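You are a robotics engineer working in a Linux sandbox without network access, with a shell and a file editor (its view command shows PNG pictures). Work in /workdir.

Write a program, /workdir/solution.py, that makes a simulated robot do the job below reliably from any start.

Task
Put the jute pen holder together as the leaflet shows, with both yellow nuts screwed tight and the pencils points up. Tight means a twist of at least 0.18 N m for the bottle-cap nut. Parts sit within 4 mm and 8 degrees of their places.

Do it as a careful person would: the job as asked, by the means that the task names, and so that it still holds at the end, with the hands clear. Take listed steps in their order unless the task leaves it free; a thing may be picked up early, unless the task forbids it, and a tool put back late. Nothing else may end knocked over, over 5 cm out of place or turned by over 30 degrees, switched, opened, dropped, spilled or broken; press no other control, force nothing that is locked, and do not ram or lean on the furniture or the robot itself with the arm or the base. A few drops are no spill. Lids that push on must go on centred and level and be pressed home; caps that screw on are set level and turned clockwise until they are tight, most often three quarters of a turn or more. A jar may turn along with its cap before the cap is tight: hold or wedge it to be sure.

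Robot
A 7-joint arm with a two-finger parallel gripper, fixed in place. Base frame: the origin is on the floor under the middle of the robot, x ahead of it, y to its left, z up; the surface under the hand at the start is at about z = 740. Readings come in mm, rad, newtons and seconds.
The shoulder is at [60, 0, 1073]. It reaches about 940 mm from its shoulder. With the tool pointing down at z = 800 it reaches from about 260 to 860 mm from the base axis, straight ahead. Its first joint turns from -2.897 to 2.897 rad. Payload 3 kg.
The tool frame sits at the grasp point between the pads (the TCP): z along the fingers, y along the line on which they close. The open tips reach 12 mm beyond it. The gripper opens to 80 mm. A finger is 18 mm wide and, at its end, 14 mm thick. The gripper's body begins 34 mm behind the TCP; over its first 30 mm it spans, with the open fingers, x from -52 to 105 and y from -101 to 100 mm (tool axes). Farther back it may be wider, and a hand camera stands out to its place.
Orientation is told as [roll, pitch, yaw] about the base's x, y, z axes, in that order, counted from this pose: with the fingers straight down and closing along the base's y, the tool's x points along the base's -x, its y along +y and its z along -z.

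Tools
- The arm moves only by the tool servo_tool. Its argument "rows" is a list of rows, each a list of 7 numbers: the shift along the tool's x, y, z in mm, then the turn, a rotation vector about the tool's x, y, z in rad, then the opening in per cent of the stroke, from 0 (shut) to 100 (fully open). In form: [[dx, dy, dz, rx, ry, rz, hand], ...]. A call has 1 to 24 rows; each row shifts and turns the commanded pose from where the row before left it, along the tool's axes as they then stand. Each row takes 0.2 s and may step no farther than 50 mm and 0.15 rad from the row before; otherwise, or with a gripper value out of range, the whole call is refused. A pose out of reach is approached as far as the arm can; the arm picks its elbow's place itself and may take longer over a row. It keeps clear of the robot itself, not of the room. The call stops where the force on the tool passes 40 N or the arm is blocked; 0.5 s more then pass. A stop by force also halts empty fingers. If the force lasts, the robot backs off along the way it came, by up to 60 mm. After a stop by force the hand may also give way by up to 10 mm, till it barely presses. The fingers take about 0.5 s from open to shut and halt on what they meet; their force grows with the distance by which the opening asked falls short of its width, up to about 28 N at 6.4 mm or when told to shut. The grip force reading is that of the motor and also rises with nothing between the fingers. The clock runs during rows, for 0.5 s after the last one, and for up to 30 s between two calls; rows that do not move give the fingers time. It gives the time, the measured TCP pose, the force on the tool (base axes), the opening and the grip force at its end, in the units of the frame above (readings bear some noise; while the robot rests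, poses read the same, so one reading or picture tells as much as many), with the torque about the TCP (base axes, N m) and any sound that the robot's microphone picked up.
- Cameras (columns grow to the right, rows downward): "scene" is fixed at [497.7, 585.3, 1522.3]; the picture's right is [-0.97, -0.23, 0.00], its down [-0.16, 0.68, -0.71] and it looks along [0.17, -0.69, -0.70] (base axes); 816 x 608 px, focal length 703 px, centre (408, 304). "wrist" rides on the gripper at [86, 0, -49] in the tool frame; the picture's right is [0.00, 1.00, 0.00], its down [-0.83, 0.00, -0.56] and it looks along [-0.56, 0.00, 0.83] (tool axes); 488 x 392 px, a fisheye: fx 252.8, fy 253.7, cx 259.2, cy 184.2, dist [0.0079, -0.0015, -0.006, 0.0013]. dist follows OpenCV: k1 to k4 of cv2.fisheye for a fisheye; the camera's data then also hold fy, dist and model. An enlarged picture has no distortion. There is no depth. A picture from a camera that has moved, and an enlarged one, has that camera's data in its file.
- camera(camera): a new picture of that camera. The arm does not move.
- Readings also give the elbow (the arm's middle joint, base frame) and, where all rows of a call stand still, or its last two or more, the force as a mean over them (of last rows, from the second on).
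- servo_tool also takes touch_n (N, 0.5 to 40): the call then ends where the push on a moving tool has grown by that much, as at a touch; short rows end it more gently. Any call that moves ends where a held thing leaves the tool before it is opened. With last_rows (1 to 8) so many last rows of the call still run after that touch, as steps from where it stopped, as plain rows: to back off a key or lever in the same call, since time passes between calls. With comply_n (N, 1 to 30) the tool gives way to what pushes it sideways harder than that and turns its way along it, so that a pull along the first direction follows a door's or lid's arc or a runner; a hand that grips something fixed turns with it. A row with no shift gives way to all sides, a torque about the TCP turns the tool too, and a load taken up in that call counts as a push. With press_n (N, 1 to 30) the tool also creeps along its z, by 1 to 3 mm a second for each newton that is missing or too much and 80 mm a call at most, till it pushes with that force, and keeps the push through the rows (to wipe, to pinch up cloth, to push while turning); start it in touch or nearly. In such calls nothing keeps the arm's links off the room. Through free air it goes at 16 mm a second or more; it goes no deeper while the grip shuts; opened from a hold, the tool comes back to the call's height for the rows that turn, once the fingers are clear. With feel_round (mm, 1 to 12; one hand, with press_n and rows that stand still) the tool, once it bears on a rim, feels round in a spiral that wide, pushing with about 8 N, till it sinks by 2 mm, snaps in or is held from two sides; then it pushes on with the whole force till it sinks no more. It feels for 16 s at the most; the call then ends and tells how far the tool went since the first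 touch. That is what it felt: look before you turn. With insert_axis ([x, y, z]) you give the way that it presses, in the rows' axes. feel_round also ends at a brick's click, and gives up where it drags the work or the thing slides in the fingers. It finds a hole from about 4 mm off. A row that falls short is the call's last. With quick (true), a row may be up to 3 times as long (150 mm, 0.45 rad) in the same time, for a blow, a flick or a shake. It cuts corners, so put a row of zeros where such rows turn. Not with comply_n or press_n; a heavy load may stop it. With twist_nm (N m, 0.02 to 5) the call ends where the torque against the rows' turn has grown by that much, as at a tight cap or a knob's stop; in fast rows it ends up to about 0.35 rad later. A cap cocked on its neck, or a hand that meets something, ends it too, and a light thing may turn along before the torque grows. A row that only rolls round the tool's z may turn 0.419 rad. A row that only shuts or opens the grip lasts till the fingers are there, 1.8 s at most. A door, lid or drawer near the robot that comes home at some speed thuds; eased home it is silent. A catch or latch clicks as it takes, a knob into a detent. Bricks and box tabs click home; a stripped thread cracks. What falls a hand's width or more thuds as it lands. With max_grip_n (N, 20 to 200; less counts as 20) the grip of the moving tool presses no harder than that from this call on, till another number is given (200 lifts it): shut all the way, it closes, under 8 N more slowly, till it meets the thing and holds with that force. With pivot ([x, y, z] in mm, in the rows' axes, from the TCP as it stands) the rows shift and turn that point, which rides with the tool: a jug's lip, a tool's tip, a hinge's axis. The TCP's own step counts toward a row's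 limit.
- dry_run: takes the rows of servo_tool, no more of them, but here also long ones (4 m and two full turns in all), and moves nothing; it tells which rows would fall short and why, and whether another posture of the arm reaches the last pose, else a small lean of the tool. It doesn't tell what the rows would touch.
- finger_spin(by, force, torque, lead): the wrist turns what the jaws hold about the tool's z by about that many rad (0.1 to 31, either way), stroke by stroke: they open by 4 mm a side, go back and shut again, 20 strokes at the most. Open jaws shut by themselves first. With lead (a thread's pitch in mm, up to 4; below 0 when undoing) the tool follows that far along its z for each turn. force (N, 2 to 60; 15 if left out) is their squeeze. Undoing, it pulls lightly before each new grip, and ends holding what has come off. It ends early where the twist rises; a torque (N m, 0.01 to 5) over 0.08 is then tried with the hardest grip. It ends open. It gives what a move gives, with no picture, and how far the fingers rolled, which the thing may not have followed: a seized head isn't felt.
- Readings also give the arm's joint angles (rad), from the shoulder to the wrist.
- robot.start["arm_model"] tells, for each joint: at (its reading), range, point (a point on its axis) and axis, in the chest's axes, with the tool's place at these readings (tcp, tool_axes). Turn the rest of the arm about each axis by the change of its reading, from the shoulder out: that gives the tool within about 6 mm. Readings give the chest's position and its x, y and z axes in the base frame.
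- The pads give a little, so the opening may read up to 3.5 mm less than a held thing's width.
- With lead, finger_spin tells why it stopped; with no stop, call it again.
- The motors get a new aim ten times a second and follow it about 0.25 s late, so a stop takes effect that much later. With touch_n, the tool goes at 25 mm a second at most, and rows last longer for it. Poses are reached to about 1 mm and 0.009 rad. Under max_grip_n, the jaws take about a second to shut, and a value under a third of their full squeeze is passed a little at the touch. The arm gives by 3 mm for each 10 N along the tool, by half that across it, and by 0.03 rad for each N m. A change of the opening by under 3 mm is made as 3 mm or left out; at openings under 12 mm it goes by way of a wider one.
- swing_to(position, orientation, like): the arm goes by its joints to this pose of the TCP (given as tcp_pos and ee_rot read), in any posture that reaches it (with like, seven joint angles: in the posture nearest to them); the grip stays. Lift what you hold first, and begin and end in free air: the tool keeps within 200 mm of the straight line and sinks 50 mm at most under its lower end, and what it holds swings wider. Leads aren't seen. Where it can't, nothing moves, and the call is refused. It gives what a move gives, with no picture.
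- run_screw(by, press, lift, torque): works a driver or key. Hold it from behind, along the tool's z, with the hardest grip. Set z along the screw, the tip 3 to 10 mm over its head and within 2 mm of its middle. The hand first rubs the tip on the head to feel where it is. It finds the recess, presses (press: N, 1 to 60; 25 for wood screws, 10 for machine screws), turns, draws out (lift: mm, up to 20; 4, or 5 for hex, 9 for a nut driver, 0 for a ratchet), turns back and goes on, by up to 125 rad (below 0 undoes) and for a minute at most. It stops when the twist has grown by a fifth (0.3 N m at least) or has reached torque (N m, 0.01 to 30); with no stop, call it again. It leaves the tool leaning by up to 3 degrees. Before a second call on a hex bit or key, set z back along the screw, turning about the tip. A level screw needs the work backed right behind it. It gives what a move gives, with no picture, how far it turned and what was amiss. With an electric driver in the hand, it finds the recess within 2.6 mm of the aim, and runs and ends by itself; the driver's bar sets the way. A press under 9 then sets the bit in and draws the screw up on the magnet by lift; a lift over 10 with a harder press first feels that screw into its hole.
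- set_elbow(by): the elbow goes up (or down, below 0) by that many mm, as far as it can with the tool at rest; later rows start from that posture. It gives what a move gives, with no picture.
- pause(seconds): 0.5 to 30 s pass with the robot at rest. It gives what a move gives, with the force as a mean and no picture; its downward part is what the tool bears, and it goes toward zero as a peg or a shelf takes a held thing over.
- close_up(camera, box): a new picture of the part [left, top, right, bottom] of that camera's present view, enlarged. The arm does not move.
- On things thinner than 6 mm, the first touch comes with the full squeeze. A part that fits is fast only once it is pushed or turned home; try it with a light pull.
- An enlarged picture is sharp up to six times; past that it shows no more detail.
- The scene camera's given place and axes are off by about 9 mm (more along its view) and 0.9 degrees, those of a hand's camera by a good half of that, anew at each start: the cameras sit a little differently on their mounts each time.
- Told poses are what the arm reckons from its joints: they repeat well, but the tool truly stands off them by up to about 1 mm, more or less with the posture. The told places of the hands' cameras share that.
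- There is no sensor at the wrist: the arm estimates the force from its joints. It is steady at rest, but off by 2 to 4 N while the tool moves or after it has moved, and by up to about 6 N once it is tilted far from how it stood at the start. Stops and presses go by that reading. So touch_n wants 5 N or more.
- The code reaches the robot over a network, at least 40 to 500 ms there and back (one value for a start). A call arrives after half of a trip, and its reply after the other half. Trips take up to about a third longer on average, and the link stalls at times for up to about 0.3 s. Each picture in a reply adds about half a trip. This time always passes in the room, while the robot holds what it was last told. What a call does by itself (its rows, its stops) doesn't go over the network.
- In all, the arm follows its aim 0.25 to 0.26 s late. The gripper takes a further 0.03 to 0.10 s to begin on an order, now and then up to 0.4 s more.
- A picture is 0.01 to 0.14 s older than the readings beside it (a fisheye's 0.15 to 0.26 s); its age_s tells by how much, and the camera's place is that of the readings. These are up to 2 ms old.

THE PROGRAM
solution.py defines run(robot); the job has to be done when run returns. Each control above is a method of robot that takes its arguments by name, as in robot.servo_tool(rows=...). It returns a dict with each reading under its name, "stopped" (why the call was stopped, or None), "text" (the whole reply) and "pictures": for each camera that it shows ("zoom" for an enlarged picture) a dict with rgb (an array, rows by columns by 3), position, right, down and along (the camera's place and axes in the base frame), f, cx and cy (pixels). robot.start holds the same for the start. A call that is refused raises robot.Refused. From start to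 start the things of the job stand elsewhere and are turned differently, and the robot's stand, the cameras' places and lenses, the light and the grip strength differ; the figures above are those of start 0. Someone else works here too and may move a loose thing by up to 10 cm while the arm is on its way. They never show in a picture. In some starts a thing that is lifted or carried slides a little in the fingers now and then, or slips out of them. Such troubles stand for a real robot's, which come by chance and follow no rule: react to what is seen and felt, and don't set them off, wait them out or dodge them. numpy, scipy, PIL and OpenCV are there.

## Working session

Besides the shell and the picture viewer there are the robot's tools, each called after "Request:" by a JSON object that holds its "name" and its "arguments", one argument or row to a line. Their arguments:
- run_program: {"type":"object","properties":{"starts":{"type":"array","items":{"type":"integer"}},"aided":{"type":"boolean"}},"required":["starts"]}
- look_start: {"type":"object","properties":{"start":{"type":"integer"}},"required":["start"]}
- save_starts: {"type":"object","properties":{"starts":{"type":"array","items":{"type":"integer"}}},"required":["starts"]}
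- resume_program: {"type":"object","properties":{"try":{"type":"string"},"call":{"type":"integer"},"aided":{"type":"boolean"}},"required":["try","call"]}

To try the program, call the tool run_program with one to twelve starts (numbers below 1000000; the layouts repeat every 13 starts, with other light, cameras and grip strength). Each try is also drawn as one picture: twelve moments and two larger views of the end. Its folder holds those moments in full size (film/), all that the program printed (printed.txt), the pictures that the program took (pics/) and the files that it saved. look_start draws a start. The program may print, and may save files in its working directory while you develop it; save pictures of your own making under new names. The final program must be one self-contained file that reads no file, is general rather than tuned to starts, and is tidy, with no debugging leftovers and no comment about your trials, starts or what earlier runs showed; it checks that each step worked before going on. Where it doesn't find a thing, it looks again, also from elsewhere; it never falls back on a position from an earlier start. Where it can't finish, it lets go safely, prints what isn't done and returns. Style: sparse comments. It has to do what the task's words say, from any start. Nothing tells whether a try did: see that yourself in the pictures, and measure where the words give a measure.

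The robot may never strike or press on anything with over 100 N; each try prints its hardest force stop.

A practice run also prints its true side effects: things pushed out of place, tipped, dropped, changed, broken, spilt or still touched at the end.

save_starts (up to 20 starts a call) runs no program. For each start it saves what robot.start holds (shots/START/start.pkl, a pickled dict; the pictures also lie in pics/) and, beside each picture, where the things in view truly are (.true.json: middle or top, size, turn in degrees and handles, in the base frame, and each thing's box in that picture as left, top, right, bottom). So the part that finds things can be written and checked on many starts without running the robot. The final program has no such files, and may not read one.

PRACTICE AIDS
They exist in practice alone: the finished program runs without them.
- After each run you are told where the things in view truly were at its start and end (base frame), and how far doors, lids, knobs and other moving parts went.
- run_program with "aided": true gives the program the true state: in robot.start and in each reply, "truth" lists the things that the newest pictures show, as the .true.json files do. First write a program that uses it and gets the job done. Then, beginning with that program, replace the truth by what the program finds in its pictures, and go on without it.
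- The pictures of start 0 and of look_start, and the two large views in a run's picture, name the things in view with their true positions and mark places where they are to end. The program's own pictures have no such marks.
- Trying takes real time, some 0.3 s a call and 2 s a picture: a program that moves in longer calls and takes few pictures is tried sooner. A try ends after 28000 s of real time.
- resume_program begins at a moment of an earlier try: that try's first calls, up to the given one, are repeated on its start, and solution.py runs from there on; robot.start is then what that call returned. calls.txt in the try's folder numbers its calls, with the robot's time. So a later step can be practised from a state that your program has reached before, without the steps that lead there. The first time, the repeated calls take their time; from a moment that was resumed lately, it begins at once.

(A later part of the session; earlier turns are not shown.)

Request:
{"name": "run_program", "arguments": {
  "starts": [436,437,438,439,440,441,442,443,444,445,446,447],
  "aided": false
}}

```text
start 436: the program ran to its end; ended at 1273 s after 730 calls; force stops 0; side effects: none; picture: runs/063_start436/film.png
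truly, at the start (base frame, mm): marble pen holder base middle [531.0, 382.0, 773.0], turned -106.0 degrees; tall twine-wound can middle [620.0, 639.0, 798.0], turned -77.0 degrees; short twine-wound can middle [499.0, 581.0, 775.0], turned -118.0 degrees; white cotton reel middle [349.0, 494.0, 757.0], turned 67.0 degrees; white cotton reel middle [706.0, 609.0, 757.0], turned -147.0 degrees; plywood yoke middle [682.0, 325.0, 758.0], turned -94.0 degrees; red bangle middle [673.0, 217.0, 746.0], turned -72.0 degrees; green bangle middle [731.0, 22.0, 746.0], turned -91.0 degrees; green bangle middle [314.0, 57.0, 746.0], turned 83.0 degrees; red bangle middle [488.0, 158.0, 746.0], turned 93.0 degrees; orange divider middle [659.0, 532.0, 772.0], turned -94.0 degrees; blue divider middle [703.0, 529.0, 772.0], turned -94.0 degrees; red colouring pencil middle [644.0, 108.0, 758.0], turned 176.0 degrees; yellow colouring pencil middle [678.0, 105.0, 758.0], turned -4.0 degrees; blue colouring pencil middle [606.0, 110.0, 758.0], turned -4.0 degrees; bottle-cap nut middle [377.0, 386.0, 747.0], turned 40.0 degrees
truly, at the end (base frame, mm): marble pen holder base middle [530.0, 384.0, 773.0], turned -107.0 degrees; tall twine-wound can middle [555.0, 411.0, 816.0], turned -39.0 degrees; short twine-wound can middle [536.0, 348.0, 793.0], turned -135.0 degrees; plywood yoke middle [546.0, 379.0, 794.0], turned -107.0 degrees; red bangle middle [555.0, 410.0, 803.0], turned 30.0 degrees; green bangle middle [556.0, 410.0, 815.0], turned -58.0 degrees; green bangle middle [536.0, 347.0, 803.0], turned 15.0 degrees; red bangle middle [537.0, 347.0, 815.0], turned 6.0 degrees; orange divider middle [536.0, 349.0, 816.0], turned -107.0 degrees; blue divider middle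 [536.0, 349.0, 816.0], turned -17.0 degrees; red colouring pencil middle [503.0, 436.0, 828.0], turned -101.0 degrees; yellow colouring pencil middle [491.0, 395.0, 828.0], turned 64.0 degrees; blue colouring pencil middle [479.0, 356.0, 829.0], turned 76.0 degrees; bottle-cap nut middle [577.0, 479.0, 804.0], turned -25.0 degrees; pen holder leaflet middle [874.0, 301.0, 873.0], turned -105.0 degrees
Trying to fit the tall can: the tall can slipped out.
Trying to fit the red pencil: the red pencil slipped out.
The pen holder is assembled.

start 437: the program ran to its end; ended at 1047 s after 659 calls; force stops 0; side effects: none; picture: runs/063_start437/film.png
truly, at the start (base frame, mm): marble pen holder base middle [591.0, 185.0, 773.0], turned -88.0 degrees; tall twine-wound can middle [344.0, 453.0, 798.0], turned -23.0 degrees; short twine-wound can middle [596.0, 483.0, 775.0], turned -33.0 degrees; white cotton reel middle [702.0, 475.0, 757.0], turned -173.0 degrees; white cotton reel middle [415.0, 22.0, 757.0], turned -138.0 degrees; plywood yoke middle [708.0, 182.0, 758.0], turned -83.0 degrees; red bangle middle [527.0, -107.0, 746.0], turned -113.0 degrees; green bangle middle [513.0, -234.0, 746.0], turned -117.0 degrees; green bangle middle [419.0, 93.0, 746.0], turned -73.0 degrees; red bangle middle [624.0, -115.0, 746.0], turned 89.0 degrees; orange divider middle [647.0, 381.0, 772.0], turned -83.0 degrees; blue divider middle [690.0, 387.0, 772.0], turned -83.0 degrees; red colouring pencil middle [711.0, -38.0, 758.0], turned -173.0 degrees; yellow colouring pencil middle [745.0, -34.0, 758.0], turned 7.0 degrees; blue colouring pencil middle [673.0, -43.0, 758.0], turned 7.0 degrees; bottle-cap nut middle [404.0, 349.0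, 747.0], turned -31.0 degrees
truly, at the end (base frame, mm): marble pen holder base middle [590.0, 185.0, 773.0], turned -88.0 degrees; tall twine-wound can middle [606.0, 219.0, 816.0], turned 29.0 degrees; short twine-wound can middle [608.0, 154.0, 793.0], turned -33.0 degrees; white cotton reel middle [603.0, 291.0, 775.0], turned 109.0 degrees; white cotton reel middle [608.0, 81.0, 775.0], turned -175.0 degrees; plywood yoke middle [607.0, 186.0, 794.0], turned -88.0 degrees; red bangle middle [606.0, 220.0, 803.0], turned -82.0 degrees; green bangle middle [606.0, 154.0, 803.0], turned -146.0 degrees; green bangle middle [605.0, 220.0, 815.0], turned -59.0 degrees; red bangle middle [608.0, 155.0, 815.0], turned -19.0 degrees; orange divider middle [608.0, 153.0, 816.0], turned -88.0 degrees; blue divider middle [608.0, 153.0, 816.0], turned 2.0 degrees; red colouring pencil middle [549.0, 227.0, 828.0], turned 29.0 degrees; yellow colouring pencil middle [549.0, 185.0, 828.0], turned 59.0 degrees; blue colouring pencil middle [552.0, 143.0, 829.0], turned 53.0 degrees; bottle-cap nut middle [604.0, 291.0, 804.0], turned -47.0 degrees
The pen holder is assembled.

start 438: the program ran to its end; ended at 1174 s after 714 calls; force stops 0; side effects: none; picture: runs/063_start438/film.png
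truly, at the start (base frame, mm): marble pen holder base middle [589.0, 275.0, 773.0], turned -83.0 degrees; tall twine-wound can middle [663.0, 498.0, 798.0], turned -116.0 degrees; short twine-wound can middle [444.0, 515.0, 775.0], turned -165.0 degrees; white cotton reel middle [590.0, 526.0, 757.0], turned -92.0 degrees; white cotton reel middle [827.0, 419.0, 757.0], turned 110.0 degrees; plywood yoke middle [772.0, 256.0, 758.0], turned -94.0 degrees; red bangle middle [422.0, 341.0, 746.0], turned -152.0 degrees; green bangle middle [404.0, 53.0, 746.0], turned -60.0 degrees; green bangle middle [617.0, 80.0, 746.0], turned 131.0 degrees; red bangle middle [493.0, -85.0, 746.0], turned -1.0 degrees; orange divider middle [749.0, 463.0, 772.0], turned -94.0 degrees; blue divider middle [793.0, 460.0, 772.0], turned -94.0 degrees; red colouring pencil middle [732.0, 39.0, 758.0], turned 176.0 degrees; yellow colouring pencil middle [766.0, 36.0, 758.0], turned -4.0 degrees; blue colouring pencil middle [695.0, 41.0, 758.0], turned -4.0 degrees; bottle-cap nut middle [482.0, 60.0, 747.0], turned -14.0 degrees
truly, at the end (base frame, mm): marble pen holder base middle [589.0, 275.0, 773.0], turned -83.0 degrees; tall twine-wound can middle [602.0, 309.0, 816.0], turned -131.0 degrees; short twine-wound can middle [608.0, 245.0, 793.0], turned 168.0 degrees; white cotton reel middle [592.0, 382.0, 775.0], turned 174.0 degrees; white cotton reel middle [616.0, 173.0, 775.0], turned 116.0 degrees; plywood yoke middle [606.0, 278.0, 794.0], turned -83.0 degrees; red bangle middle [601.0, 310.0, 803.0], turned -167.0 degrees; green bangle middle [609.0, 244.0, 803.0], turned -111.0 degrees; green bangle middle [601.0, 310.0, 815.0], turned 118.0 degrees; red bangle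 middle [608.0, 244.0, 815.0], turned -32.0 degrees; orange divider middle [607.0, 246.0, 816.0], turned -82.0 degrees; blue divider middle [607.0, 245.0, 816.0], turned 8.0 degrees; red colouring pencil middle [543.0, 312.0, 828.0], turned 30.0 degrees; yellow colouring pencil middle [548.0, 271.0, 828.0], turned 64.0 degrees; blue colouring pencil middle [552.0, 230.0, 828.0], turned 59.0 degrees; bottle-cap nut middle [617.0, 173.0, 804.0], turned -32.0 degrees
Trying to fit the orange divider: the orange divider slipped out.
The pen holder is assembled.

start 439: the program ran to its end; ended at 427 s after 238 calls; force stops 0; side effects: none; picture: runs/063_start439/film.png
truly, at the start (base frame, mm): marble pen holder base middle [713.0, 172.0, 773.0], turned -94.0 degrees; tall twine-wound can middle [779.0, 463.0, 798.0], turned -134.0 degrees; short twine-wound can middle [672.0, 370.0, 775.0], turned -139.0 degrees; white cotton reel middle [712.0, 465.0, 757.0], turned 104.0 degrees; white cotton reel middle [490.0, 102.0, 757.0], turned 65.0 degrees; plywood yoke middle [843.0, 174.0, 758.0], turned -90.0 degrees; red bangle middle [531.0, 211.0, 746.0], turned 150.0 degrees; green bangle middle [643.0, -58.0, 746.0], turned 71.0 degrees; green bangle middle [579.0, 96.0, 746.0], turned -2.0 degrees; red bangle middle [500.0, -89.0, 746.0], turned 122.0 degrees; orange divider middle [805.0, 379.0, 772.0], turned -90.0 degrees; blue divider middle [849.0, 379.0, 772.0], turned -90.0 degrees; red colouring pencil middle [820.0, -46.0, 758.0], turned -180.0 degrees; yellow colouring pencil middle [854.0, -45.0, 758.0], turned 0.0 degrees; blue colouring pencil middle [782.0, -46.0, 758.0], turned 0.0 degrees; bottle-cap nut middle [522.0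, 457.0, 747.0], turned -154.0 degrees
truly, at the end (base frame, mm): marble pen holder base middle [713.0, 172.0, 773.0], turned -95.0 degrees; tall twine-wound can middle [731.0, 204.0, 816.0], turned -107.0 degrees; short twine-wound can middle [726.0, 138.0, 793.0], turned -154.0 degrees; white cotton reel middle [720.0, 67.0, 775.0], turned 10.0 degrees; plywood yoke middle [730.0, 170.0, 794.0], turned -95.0 degrees; red bangle middle [531.0, 211.0, 746.0], turned 150.0 degrees; green bangle middle [643.0, -58.0, 746.0], turned 71.0 degrees; green bangle middle [579.0, 96.0, 746.0], turned -2.0 degrees; red bangle middle [500.0, -89.0, 746.0], turned 122.0 degrees; orange divider middle [805.0, 379.0, 772.0], turned -90.0 degrees; blue divider middle [849.0, 379.0, 772.0], turned -90.0 degrees; red colouring pencil middle [820.0, -46.0, 758.0], turned -180.0 degrees; yellow colouring pencil middle [854.0, -45.0, 758.0], turned 0.0 degrees; blue colouring pencil middle [782.0, -46.0, 758.0], turned 0.0 degrees; bottle-cap nut middle [522.0, 457.0, 747.0], turned -154.0 degrees; bottle-cap nut middle [720.0, 66.0, 807.0], turned -37.0 degrees
Trying to tighten the nut: the way was blocked.
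Trying to tighten the nut: a place is out of reach.
Trying to tighten the nut: a place is out of reach.
Trying to tighten the nut: a place is out of reach.
Trying to tighten the nut: a place is out of reach.
Trying to tighten the nut: a place is out of reach.
Trying to tighten the nut: a place is out of reach.
Trying to tighten the nut: a place is out of reach.
Trying to tighten the nut: a place is out of reach.
Trying to tighten the nut: a place is out of reach.
Trying to tighten the nut: a place is out of reach.
Trying to tighten the nut: a place is out of reach.
Trying to tighten the nut: a place is out of reach.
Trying to tighten the nut: a place is out of reach.
Trying to tighten the nut: a place is out of reach.
Trying to tighten the nut: a place is out of reach.
Not done: tighten the nut, fit the nut, tighten the nut, fit the red bangle, fit the green bangle, fit the green bangle, fit the red bangle, fit the orange divider, straighten the orange divider, fit the blue divider, straighten the orange divider, straighten the blue divider, straighten the orange divider, fit the red pencil, fit the yellow pencil, fit the blue pencil.

start 440: the program ran to its end; ended at 1347 s after 675 calls; force stops 0; side effects: none; picture: runs/063_start440/film.png
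truly, at the start (base frame, mm): marble pen holder base middle [566.0, 252.0, 773.0], turned -97.0 degrees; tall twine-wound can middle [400.0, 438.0, 798.0], turned -172.0 degrees; short twine-wound can middle [432.0, 538.0, 775.0], turned 77.0 degrees; white cotton reel middle [580.0, 511.0, 757.0], turned -33.0 degrees; white cotton reel middle [484.0, 396.0, 757.0], turned 178.0 degrees; plywood yoke middle [680.0, 243.0, 758.0], turned -95.0 degrees; red bangle middle [348.0, 220.0, 746.0], turned 129.0 degrees; green bangle middle [375.0, 71.0, 746.0], turned 172.0 degrees; green bangle middle [769.0, 17.0, 746.0], turned -63.0 degrees; red bangle middle [483.0, 56.0, 746.0], turned 164.0 degrees; orange divider middle [661.0, 451.0, 772.0], turned -95.0 degrees; blue divider middle [705.0, 447.0, 772.0], turned -95.0 degrees; red colouring pencil middle [637.0, 27.0, 758.0], turned 175.0 degrees; yellow colouring pencil middle [671.0, 24.0, 758.0], turned -5.0 degrees; blue colouring pencil middle [600.0, 30.0, 758.0], turned -5.0 degrees; bottle-cap nut middle [565.0, 426.0, 747.0], turned -174.0 degrees
truly, at the end (base frame, mm): marble pen holder base middle [565.0, 251.0, 773.0], turned -97.0 degrees; tall twine-wound can middle [586.0, 283.0, 816.0], turned 173.0 degrees; short twine-wound can middle [578.0, 217.0, 793.0], turned 60.0 degrees; white cotton reel middle [594.0, 353.0, 775.0], turned 29.0 degrees; plywood yoke middle [582.0, 250.0, 794.0], turned -97.0 degrees; red bangle middle [586.0, 283.0, 803.0], turned 113.0 degrees; green bangle middle [585.0, 284.0, 815.0], turned -166.0 degrees; green bangle middle [578.0, 218.0, 803.0], turned -66.0 degrees; red bangle middle [578.0, 217.0, 815.0], turned 96.0 degrees; orange divider middle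 [579.0, 216.0, 816.0], turned -97.0 degrees; blue divider middle [579.0, 216.0, 816.0], turned -7.0 degrees; red colouring pencil middle [530.0, 298.0, 828.0], turned -10.0 degrees; yellow colouring pencil middle [524.0, 257.0, 828.0], turned 63.0 degrees; blue colouring pencil middle [520.0, 219.0, 829.0], turned 63.0 degrees; bottle-cap nut middle [594.0, 354.0, 804.0], turned 145.0 degrees; bottle-cap nut middle [568.0, 145.0, 804.0], turned 89.0 degrees
The pen holder is assembled.

start 441: the program ran to its end; ended at 1253 s after 695 calls; force stops 0; side effects: none; picture: runs/063_start441/film.png
truly, at the start (base frame, mm): marble pen holder base middle [534.0, 326.0, 773.0], turned -84.0 degrees; tall twine-wound can middle [434.0, 558.0, 798.0], turned -88.0 degrees; short twine-wound can middle [532.0, 551.0, 775.0], turned -34.0 degrees; white cotton reel middle [301.0, 450.0, 757.0], turned -87.0 degrees; white cotton reel middle [316.0, 539.0, 757.0], turned 3.0 degrees; plywood yoke middle [678.0, 336.0, 758.0], turned -87.0 degrees; red bangle middle [464.0, 84.0, 746.0], turned -85.0 degrees; green bangle middle [360.0, 181.0, 746.0], turned 138.0 degrees; green bangle middle [323.0, 71.0, 746.0], turned 148.0 degrees; red bangle middle [554.0, 128.0, 746.0], turned -120.0 degrees; orange divider middle [629.0, 539.0, 772.0], turned -87.0 degrees; blue divider middle [673.0, 541.0, 772.0], turned -87.0 degrees; red colouring pencil middle [667.0, 116.0, 758.0], turned -177.0 degrees; yellow colouring pencil middle [701.0, 118.0, 758.0], turned 3.0 degrees; blue colouring pencil middle [629.0, 114.0, 758.0], turned 3.0 degrees; bottle-cap nut middle [665.0, 643.0, 747.0], turned -3.0 degrees
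truly, at the end (base frame, mm): marble pen holder base middle [533.0, 326.0, 773.0], turned -84.0 degrees; tall twine-wound can middle [545.0, 362.0, 816.0], turned -111.0 degrees; short twine-wound can middle [551.0, 296.0, 793.0], turned -46.0 degrees; white cotton reel middle [560.0, 223.0, 775.0], turned 172.0 degrees; white cotton reel middle [537.0, 432.0, 775.0], turned 0.0 degrees; plywood yoke middle [549.0, 329.0, 794.0], turned -85.0 degrees; red bangle middle [552.0, 295.0, 815.0], turned -140.0 degrees; green bangle middle [544.0, 362.0, 815.0], turned 143.0 degrees; green bangle middle [553.0, 295.0, 803.0], turned 93.0 degrees; red bangle middle [546.0, 363.0, 803.0], turned -114.0 degrees; orange divider middle [552.0, 295.0, 816.0], turned -84.0 degrees; blue divider middle [551.0, 294.0, 816.0], turned 6.0 degrees; red colouring pencil middle [488.0, 363.0, 828.0], turned 56.0 degrees; yellow colouring pencil middle [492.0, 322.0, 828.0], turned 75.0 degrees; blue colouring pencil middle [497.0, 281.0, 828.0], turned 69.0 degrees; bottle-cap nut middle [538.0, 433.0, 804.0], turned 124.0 degrees
Trying to fit the yoke: the yoke slipped out.
The pen holder is assembled.

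start 442: the program ran to its end; ended at 1026 s after 631 calls; force stops 0; side effects: none; picture: runs/063_start442/film.png
truly, at the start (base frame, mm): marble pen holder base middle [678.0, -79.0, 773.0], turned -136.0 degrees; tall twine-wound can middle [807.0, 162.0, 798.0], turned -94.0 degrees; short twine-wound can middle [900.0, 121.0, 775.0], turned -110.0 degrees; white cotton reel middle [697.0, 173.0, 757.0], turned -174.0 degrees; white cotton reel middle [531.0, -177.0, 757.0], turned 7.0 degrees; plywood yoke middle [764.0, -166.0, 758.0], turned -134.0 degrees; red bangle middle [349.0, -275.0, 746.0], turned -34.0 degrees; green bangle middle [675.0, -253.0, 746.0], turned 59.0 degrees; green bangle middle [418.0, -29.0, 746.0], turned 107.0 degrees; red bangle middle [680.0, -404.0, 746.0], turned -27.0 degrees; orange divider middle [879.0, 7.0, 772.0], turned -134.0 degrees; blue divider middle [911.0, -23.0, 772.0], turned -134.0 degrees; red colouring pencil middle [594.0, -307.0, 758.0], turned 136.0 degrees; yellow colouring pencil middle [617.0, -334.0, 758.0], turned -44.0 degrees; blue colouring pencil middle [567.0, -281.0, 758.0], turned -44.0 degrees; bottle-cap nut middle [494.0, 71.0, 747.0], turned -160.0 degrees
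truly, at the end (base frame, mm): marble pen holder base middle [678.0, -79.0, 773.0], turned -136.0 degrees; tall twine-wound can middle [713.0, -67.0, 816.0], turned -107.0 degrees; short twine-wound can middle [664.0, -114.0, 793.0], turned -75.0 degrees; white cotton reel middle [765.0, -17.0, 775.0], turned 169.0 degrees; white cotton reel middle [614.0, -163.0, 775.0], turned -68.0 degrees; plywood yoke middle [689.0, -91.0, 794.0], turned -136.0 degrees; red bangle middle [666.0, -114.0, 815.0], turned -90.0 degrees; green bangle middle [713.0, -67.0, 815.0], turned 164.0 degrees; green bangle middle [665.0, -114.0, 803.0], turned 10.0 degrees; red bangle middle [714.0, -67.0, 803.0], turned -4.0 degrees; orange divider middle [664.0, -115.0, 816.0], turned -136.0 degrees; blue divider middle [664.0, -115.0, 816.0], turned -46.0 degrees; red colouring pencil middle [680.0, -21.0, 828.0], turned -37.0 degrees; yellow colouring pencil middle [649.0, -50.0, 829.0], turned 29.0 degrees; blue colouring pencil middle [619.0, -80.0, 828.0], turned 29.0 degrees; bottle-cap nut middle [613.0, -164.0, 804.0], turned 162.0 degrees
The pen holder is assembled.

start 443: the program ran to its end; ended at 1083 s after 641 calls; force stops 0; side effects: none; picture: runs/063_start443/film.png
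truly, at the start (base frame, mm): marble pen holder base middle [281.0, -543.0, 773.0], turned 176.0 degrees; tall twine-wound can middle [551.0, -402.0, 798.0], turned 43.0 degrees; short twine-wound can middle [478.0, -555.0, 775.0], turned -91.0 degrees; white cotton reel middle [353.0, -367.0, 757.0], turned 56.0 degrees; white cotton reel middle [553.0, -591.0, 757.0], turned 168.0 degrees; plywood yoke middle [278.0, -686.0, 758.0], turned 178.0 degrees; red bangle middle [113.0, -444.0, 746.0], turned -2.0 degrees; green bangle middle [68.0, -548.0, 746.0], turned 11.0 degrees; green bangle middle [-15.0, -701.0, 746.0], turned -96.0 degrees; red bangle middle [129.0, -315.0, 746.0], turned 60.0 degrees; orange divider middle [485.0, -658.0, 772.0], turned 178.0 degrees; blue divider middle [483.0, -702.0, 772.0], turned 178.0 degrees; red colouring pencil middle [60.0, -653.0, 758.0], turned 88.0 degrees; yellow colouring pencil middle [59.0, -688.0, 758.0], turned -92.0 degrees; blue colouring pencil middle [62.0, -616.0, 758.0], turned -92.0 degrees; bottle-cap nut middle [264.0, -408.0, 747.0], turned 65.0 degrees
truly, at the end (base frame, mm): marble pen holder base middle [282.0, -543.0, 773.0], turned 176.0 degrees; tall twine-wound can middle [314.0, -562.0, 816.0], turned 18.0 degrees; short twine-wound can middle [248.0, -557.0, 793.0], turned -114.0 degrees; white cotton reel middle [176.0, -552.0, 775.0], turned -39.0 degrees; white cotton reel middle [385.0, -567.0, 775.0], turned 104.0 degrees; plywood yoke middle [280.0, -559.0, 794.0], turned 176.0 degrees; red bangle middle [249.0, -558.0, 815.0], turned -65.0 degrees; green bangle middle [316.0, -563.0, 815.0], turned 7.0 degrees; green bangle middle [248.0, -557.0, 803.0], turned -80.0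 degrees; red bangle middle [314.0, -562.0, 803.0], turned 76.0 degrees; orange divider middle [248.0, -557.0, 816.0], turned 176.0 degrees; blue divider middle [248.0, -557.0, 816.0], turned -93.0 degrees; red colouring pencil middle [326.0, -505.0, 828.0], turned -66.0 degrees; yellow colouring pencil middle [284.0, -502.0, 828.0], turned -31.0 degrees; blue colouring pencil middle [243.0, -500.0, 829.0], turned -37.0 degrees; bottle-cap nut middle [176.0, -552.0, 804.0], turned 42.0 degrees
The pen holder is assembled.

start 444: the program ran to its end; ended at 1153 s after 664 calls; force stops 0; side effects: none; picture: runs/063_start444/film.png
truly, at the start (base frame, mm): marble pen holder base middle [613.0, 289.0, 773.0], turned -101.0 degrees; tall twine-wound can middle [614.0, 502.0, 798.0], turned -72.0 degrees; short twine-wound can middle [371.0, 407.0, 775.0], turned 125.0 degrees; white cotton reel middle [592.0, 582.0, 757.0], turned -76.0 degrees; white cotton reel middle [758.0, 528.0, 757.0], turned 46.0 degrees; plywood yoke middle [729.0, 244.0, 758.0], turned -95.0 degrees; red bangle middle [524.0, -23.0, 746.0], turned -152.0 degrees; green bangle middle [406.0, -7.0, 746.0], turned -159.0 degrees; green bangle middle [404.0, 96.0, 746.0], turned 97.0 degrees; red bangle middle [535.0, 75.0, 746.0], turned 17.0 degrees; orange divider middle [711.0, 451.0, 772.0], turned -95.0 degrees; blue divider middle [755.0, 447.0, 772.0], turned -95.0 degrees; red colouring pencil middle [685.0, 27.0, 758.0], turned 175.0 degrees; yellow colouring pencil middle [720.0, 24.0, 758.0], turned -5.0 degrees; blue colouring pencil middle [648.0, 31.0, 758.0], turned -5.0 degrees; bottle-cap nut middle [479.0, 209.0, 747.0], turned -11.0 degrees
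truly, at the end (base frame, mm): marble pen holder base middle [613.0, 293.0, 773.0], turned -104.0 degrees; tall twine-wound can middle [636.0, 321.0, 816.0], turned -86.0 degrees; short twine-wound can middle [621.0, 257.0, 793.0], turned 102.0 degrees; white cotton reel middle [653.0, 391.0, 775.0], turned 179.0 degrees; white cotton reel middle [604.0, 186.0, 775.0], turned 3.0 degrees; plywood yoke middle [629.0, 288.0, 794.0], turned -104.0 degrees; red bangle middle [622.0, 258.0, 815.0], turned 153.0 degrees; green bangle middle [622.0, 258.0, 803.0], turned 137.0 degrees; green bangle middle [636.0, 321.0, 815.0], turned 103.0 degrees; red bangle middle [636.0, 321.0, 803.0], turned 33.0 degrees; orange divider middle [621.0, 257.0, 816.0], turned -104.0 degrees; blue divider middle [621.0, 257.0, 816.0], turned -14.0 degrees; red colouring pencil middle [583.0, 343.0, 828.0], turned -10.0 degrees; yellow colouring pencil middle [573.0, 302.0, 828.0], turned 63.0 degrees; blue colouring pencil middle [563.0, 262.0, 828.0], turned 61.0 degrees; bottle-cap nut middle [604.0, 187.0, 804.0], turned -113.0 degrees
The pen holder is assembled.

start 445: the program ran to its end; ended at 1066 s after 671 calls; force stops 0; side effects: none; picture: runs/063_start445/film.png
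truly, at the start (base frame, mm): marble pen holder base middle [508.0, 405.0, 773.0], turned -88.0 degrees; tall twine-wound can middle [293.0, 559.0, 798.0], turned -110.0 degrees; short twine-wound can middle [367.0, 645.0, 775.0], turned -180.0 degrees; white cotton reel middle [336.0, 451.0, 757.0], turned 21.0 degrees; white cotton reel middle [377.0, 229.0, 757.0], turned -142.0 degrees; plywood yoke middle [662.0, 361.0, 758.0], turned -90.0 degrees; red bangle middle [325.0, 367.0, 746.0], turned 68.0 degrees; green bangle middle [311.0, 167.0, 746.0], turned 179.0 degrees; green bangle middle [449.0, 170.0, 746.0], turned 99.0 degrees; red bangle middle [781.0, 153.0, 746.0], turned 171.0 degrees; orange divider middle [626.0, 567.0, 772.0], turned -90.0 degrees; blue divider middle [670.0, 566.0, 772.0], turned -90.0 degrees; red colouring pencil middle [636.0, 142.0, 758.0], turned 180.0 degrees; yellow colouring pencil middle [670.0, 142.0, 758.0], turned 0.0 degrees; blue colouring pencil middle [598.0, 142.0, 758.0], turned 0.0 degrees; bottle-cap nut middle [472.0, 706.0, 747.0], turned -72.0 degrees
truly, at the end (base frame, mm): marble pen holder base middle [505.0, 407.0, 773.0], turned -89.0 degrees; tall twine-wound can middle [520.0, 439.0, 816.0], turned -139.0 degrees; short twine-wound can middle [521.0, 374.0, 793.0], turned 140.0 degrees; white cotton reel middle [520.0, 511.0, 775.0], turned 10.0 degrees; plywood yoke middle [521.0, 407.0, 794.0], turned -90.0 degrees; red bangle middle [520.0, 440.0, 803.0], turned 59.0 degrees; green bangle middle [522.0, 374.0, 803.0], turned 100.0 degrees; green bangle middle [519.0, 439.0, 815.0], turned 120.0 degrees; red bangle middle [520.0, 374.0, 815.0], turned -137.0 degrees; orange divider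 middle [520.0, 374.0, 816.0], turned -89.0 degrees; blue divider middle [521.0, 374.0, 816.0], turned 0.0 degrees; red colouring pencil middle [464.0, 448.0, 828.0], turned -31.0 degrees; yellow colouring pencil middle [464.0, 406.0, 828.0], turned 76.0 degrees; blue colouring pencil middle [465.0, 364.0, 828.0], turned 76.0 degrees; bottle-cap nut middle [520.0, 512.0, 804.0], turned 98.0 degrees; bottle-cap nut middle [522.0, 302.0, 804.0], turned 1.0 degrees
The pen holder is assembled.

start 446: the program ran to its end; ended at 1211 s after 697 calls; force stops 0; side effects: none; picture: runs/063_start446/film.png
truly, at the start (base frame, mm): marble pen holder base middle [487.0, 564.0, 773.0], turned -55.0 degrees; tall twine-wound can middle [261.0, 650.0, 798.0], turned -169.0 degrees; short twine-wound can middle [347.0, 543.0, 775.0], turned -25.0 degrees; white cotton reel middle [283.0, 442.0, 757.0], turned 63.0 degrees; white cotton reel middle [341.0, 744.0, 757.0], turned -2.0 degrees; plywood yoke middle [588.0, 630.0, 758.0], turned -52.0 degrees; red bangle middle [372.0, 332.0, 746.0], turned -95.0 degrees; green bangle middle [455.0, 266.0, 746.0], turned -116.0 degrees; green bangle middle [589.0, 413.0, 746.0], turned 35.0 degrees; red bangle middle [628.0, 328.0, 746.0], turned -116.0 degrees; orange divider middle [432.0, 769.0, 772.0], turned -52.0 degrees; blue divider middle [467.0, 796.0, 772.0], turned -52.0 degrees; red colouring pencil middle [704.0, 442.0, 758.0], turned -142.0 degrees; yellow colouring pencil middle [731.0, 463.0, 758.0], turned 38.0 degrees; blue colouring pencil middle [674.0, 419.0, 758.0], turned 38.0 degrees; bottle-cap nut middle [184.0, 744.0, 747.0], turned -125.0 degrees
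truly, at the end (base frame, mm): marble pen holder base middle [486.0, 563.0, 773.0], turned -56.0 degrees; tall twine-wound can middle [481.0, 600.0, 816.0], turned 175.0 degrees; short twine-wound can middle [517.0, 545.0, 793.0], turned -30.0 degrees; white cotton reel middle [559.0, 485.0, 775.0], turned -3.0 degrees; white cotton reel middle [440.0, 660.0, 775.0], turned -81.0 degrees; plywood yoke middle [499.0, 573.0, 794.0], turned -56.0 degrees; red bangle middle [481.0, 601.0, 803.0], turned -81.0 degrees; green bangle middle [515.0, 545.0, 803.0], turned -162.0 degrees; green bangle middle [481.0, 601.0, 815.0], turned 18.0 degrees; red bangle middle [516.0, 544.0, 815.0], turned -143.0 degrees; orange divider middle [515.0, 544.0, 816.0], turned 123.0 degrees; blue divider middle [516.0, 544.0, 816.0], turned 35.0 degrees; red colouring pencil middle [428.0, 575.0, 828.0], turned 56.0 degrees; yellow colouring pencil middle [452.0, 540.0, 828.0], turned 87.0 degrees; blue colouring pencil middle [476.0, 506.0, 828.0], turned 84.0 degrees; bottle-cap nut middle [440.0, 659.0, 804.0], turned 52.0 degrees
The pen holder is assembled.

start 447: the program ran to its end; ended at 1119 s after 656 calls; force stops 0; side effects: none; picture: runs/063_start447/film.png
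truly, at the start (base frame, mm): marble pen holder base middle [603.0, -232.0, 773.0], turned -136.0 degrees; tall twine-wound can middle [848.0, -15.0, 798.0], turned -98.0 degrees; short twine-wound can middle [656.0, 87.0, 775.0], turned -57.0 degrees; white cotton reel middle [949.0, -65.0, 757.0], turned -70.0 degrees; white cotton reel middle [612.0, -93.0, 757.0], turned 159.0 degrees; plywood yoke middle [737.0, -311.0, 758.0], turned -135.0 degrees; red bangle middle [277.0, -283.0, 746.0], turned -78.0 degrees; green bangle middle [418.0, -378.0, 746.0], turned -87.0 degrees; green bangle middle [411.0, -197.0, 746.0], turned 157.0 degrees; red bangle middle [636.0, -410.0, 746.0], turned 23.0 degrees; orange divider middle [857.0, -141.0, 772.0], turned -135.0 degrees; blue divider middle [888.0, -172.0, 772.0], turned -135.0 degrees; red colouring pencil middle [565.0, -449.0, 758.0], turned 135.0 degrees; yellow colouring pencil middle [589.0, -473.0, 758.0], turned -45.0 degrees; blue colouring pencil middle [538.0, -422.0, 758.0], turned -45.0 degrees; bottle-cap nut middle [704.0, 13.0, 747.0], turned -31.0 degrees
truly, at the end (base frame, mm): marble pen holder base middle [603.0, -231.0, 773.0], turned -136.0 degrees; tall twine-wound can middle [638.0, -220.0, 816.0], turned -124.0 degrees; short twine-wound can middle [591.0, -265.0, 793.0], turned -94.0 degrees; white cotton reel middle [539.0, -316.0, 775.0], turned 98.0 degrees; white cotton reel middle [690.0, -169.0, 775.0], turned -158.0 degrees; plywood yoke middle [615.0, -242.0, 794.0], turned -135.0 degrees; red bangle middle [591.0, -265.0, 815.0], turned -123.0 degrees; green bangle middle [591.0, -266.0, 803.0], turned -123.0 degrees; green bangle middle [638.0, -220.0, 815.0],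 turned 161.0 degrees; red bangle middle [637.0, -219.0, 803.0], turned -12.0 degrees; orange divider middle [590.0, -265.0, 816.0], turned -137.0 degrees; blue divider middle [591.0, -265.0, 816.0], turned -46.0 degrees; red colouring pencil middle [605.0, -172.0, 828.0], turned -18.0 degrees; yellow colouring pencil middle [575.0, -202.0, 828.0], turned 11.0 degrees; blue colouring pencil middle [545.0, -231.0, 828.0], turned 12.0 degrees; bottle-cap nut middle [690.0, -169.0, 804.0], turned -51.0 degrees
The pen holder is assembled.
```

```bash
cd /workdir && tail -n 32 runs/063_start439/calls.txt | cut -c1-420; cat runs/063_start439/printed.txt | head -5; ls runs/063_start439 runs/063_start439/film
```

```text
207 355.4 s servo_tool
208 356.9 s servo_tool
209 358.3 s servo_tool
210 360.4 s swing_to
211 361.4 s servo_tool
212 362.8 s servo_tool
213 365.4 s swing_to
214 367.0 s servo_tool
215 368.4 s servo_tool
216 370.7 s servo_tool
217 370.9 s close_up
218 373.8 s servo_tool
219 374.0 s close_up
220 375.8 s servo_tool
221 377.2 s servo_tool
222 379.3 s servo_tool
223 379.5 s close_up
224 381.1 s servo_tool
225 382.6 s servo_tool
226 384.1 s servo_tool
227 385.6 s servo_tool
228 385.8 s close_up
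229 391.4 s swing_to
230 392.3 s servo_tool
231 393.6 s servo_tool
232 393.9 s close_up
233 398.1 s servo_tool
234 402.2 s servo_tool
235 405.1 s servo_tool
236 407.6 s servo_tool
237 410.0 s servo_tool
238 427.3 s servo_tool
Trying to tighten the nut: the way was blocked.
Trying to tighten the nut: a place is out of reach.
Trying to tighten the nut: a place is out of reach.
Trying to tighten the nut: a place is out of reach.
Trying to tighten the nut: a place is out of reach.
runs/063_start439:
calls.txt
film
film.png
pics
printed.txt
solution.py

runs/063_start439/film:
00_0s.png
01_19s.png
02_47s.png
03_75s.png
04_123s.png
05_147s.png
06_175s.png
07_205s.png
08_246s.png
09_310s.png
10_365s.png
11_427s.png
```

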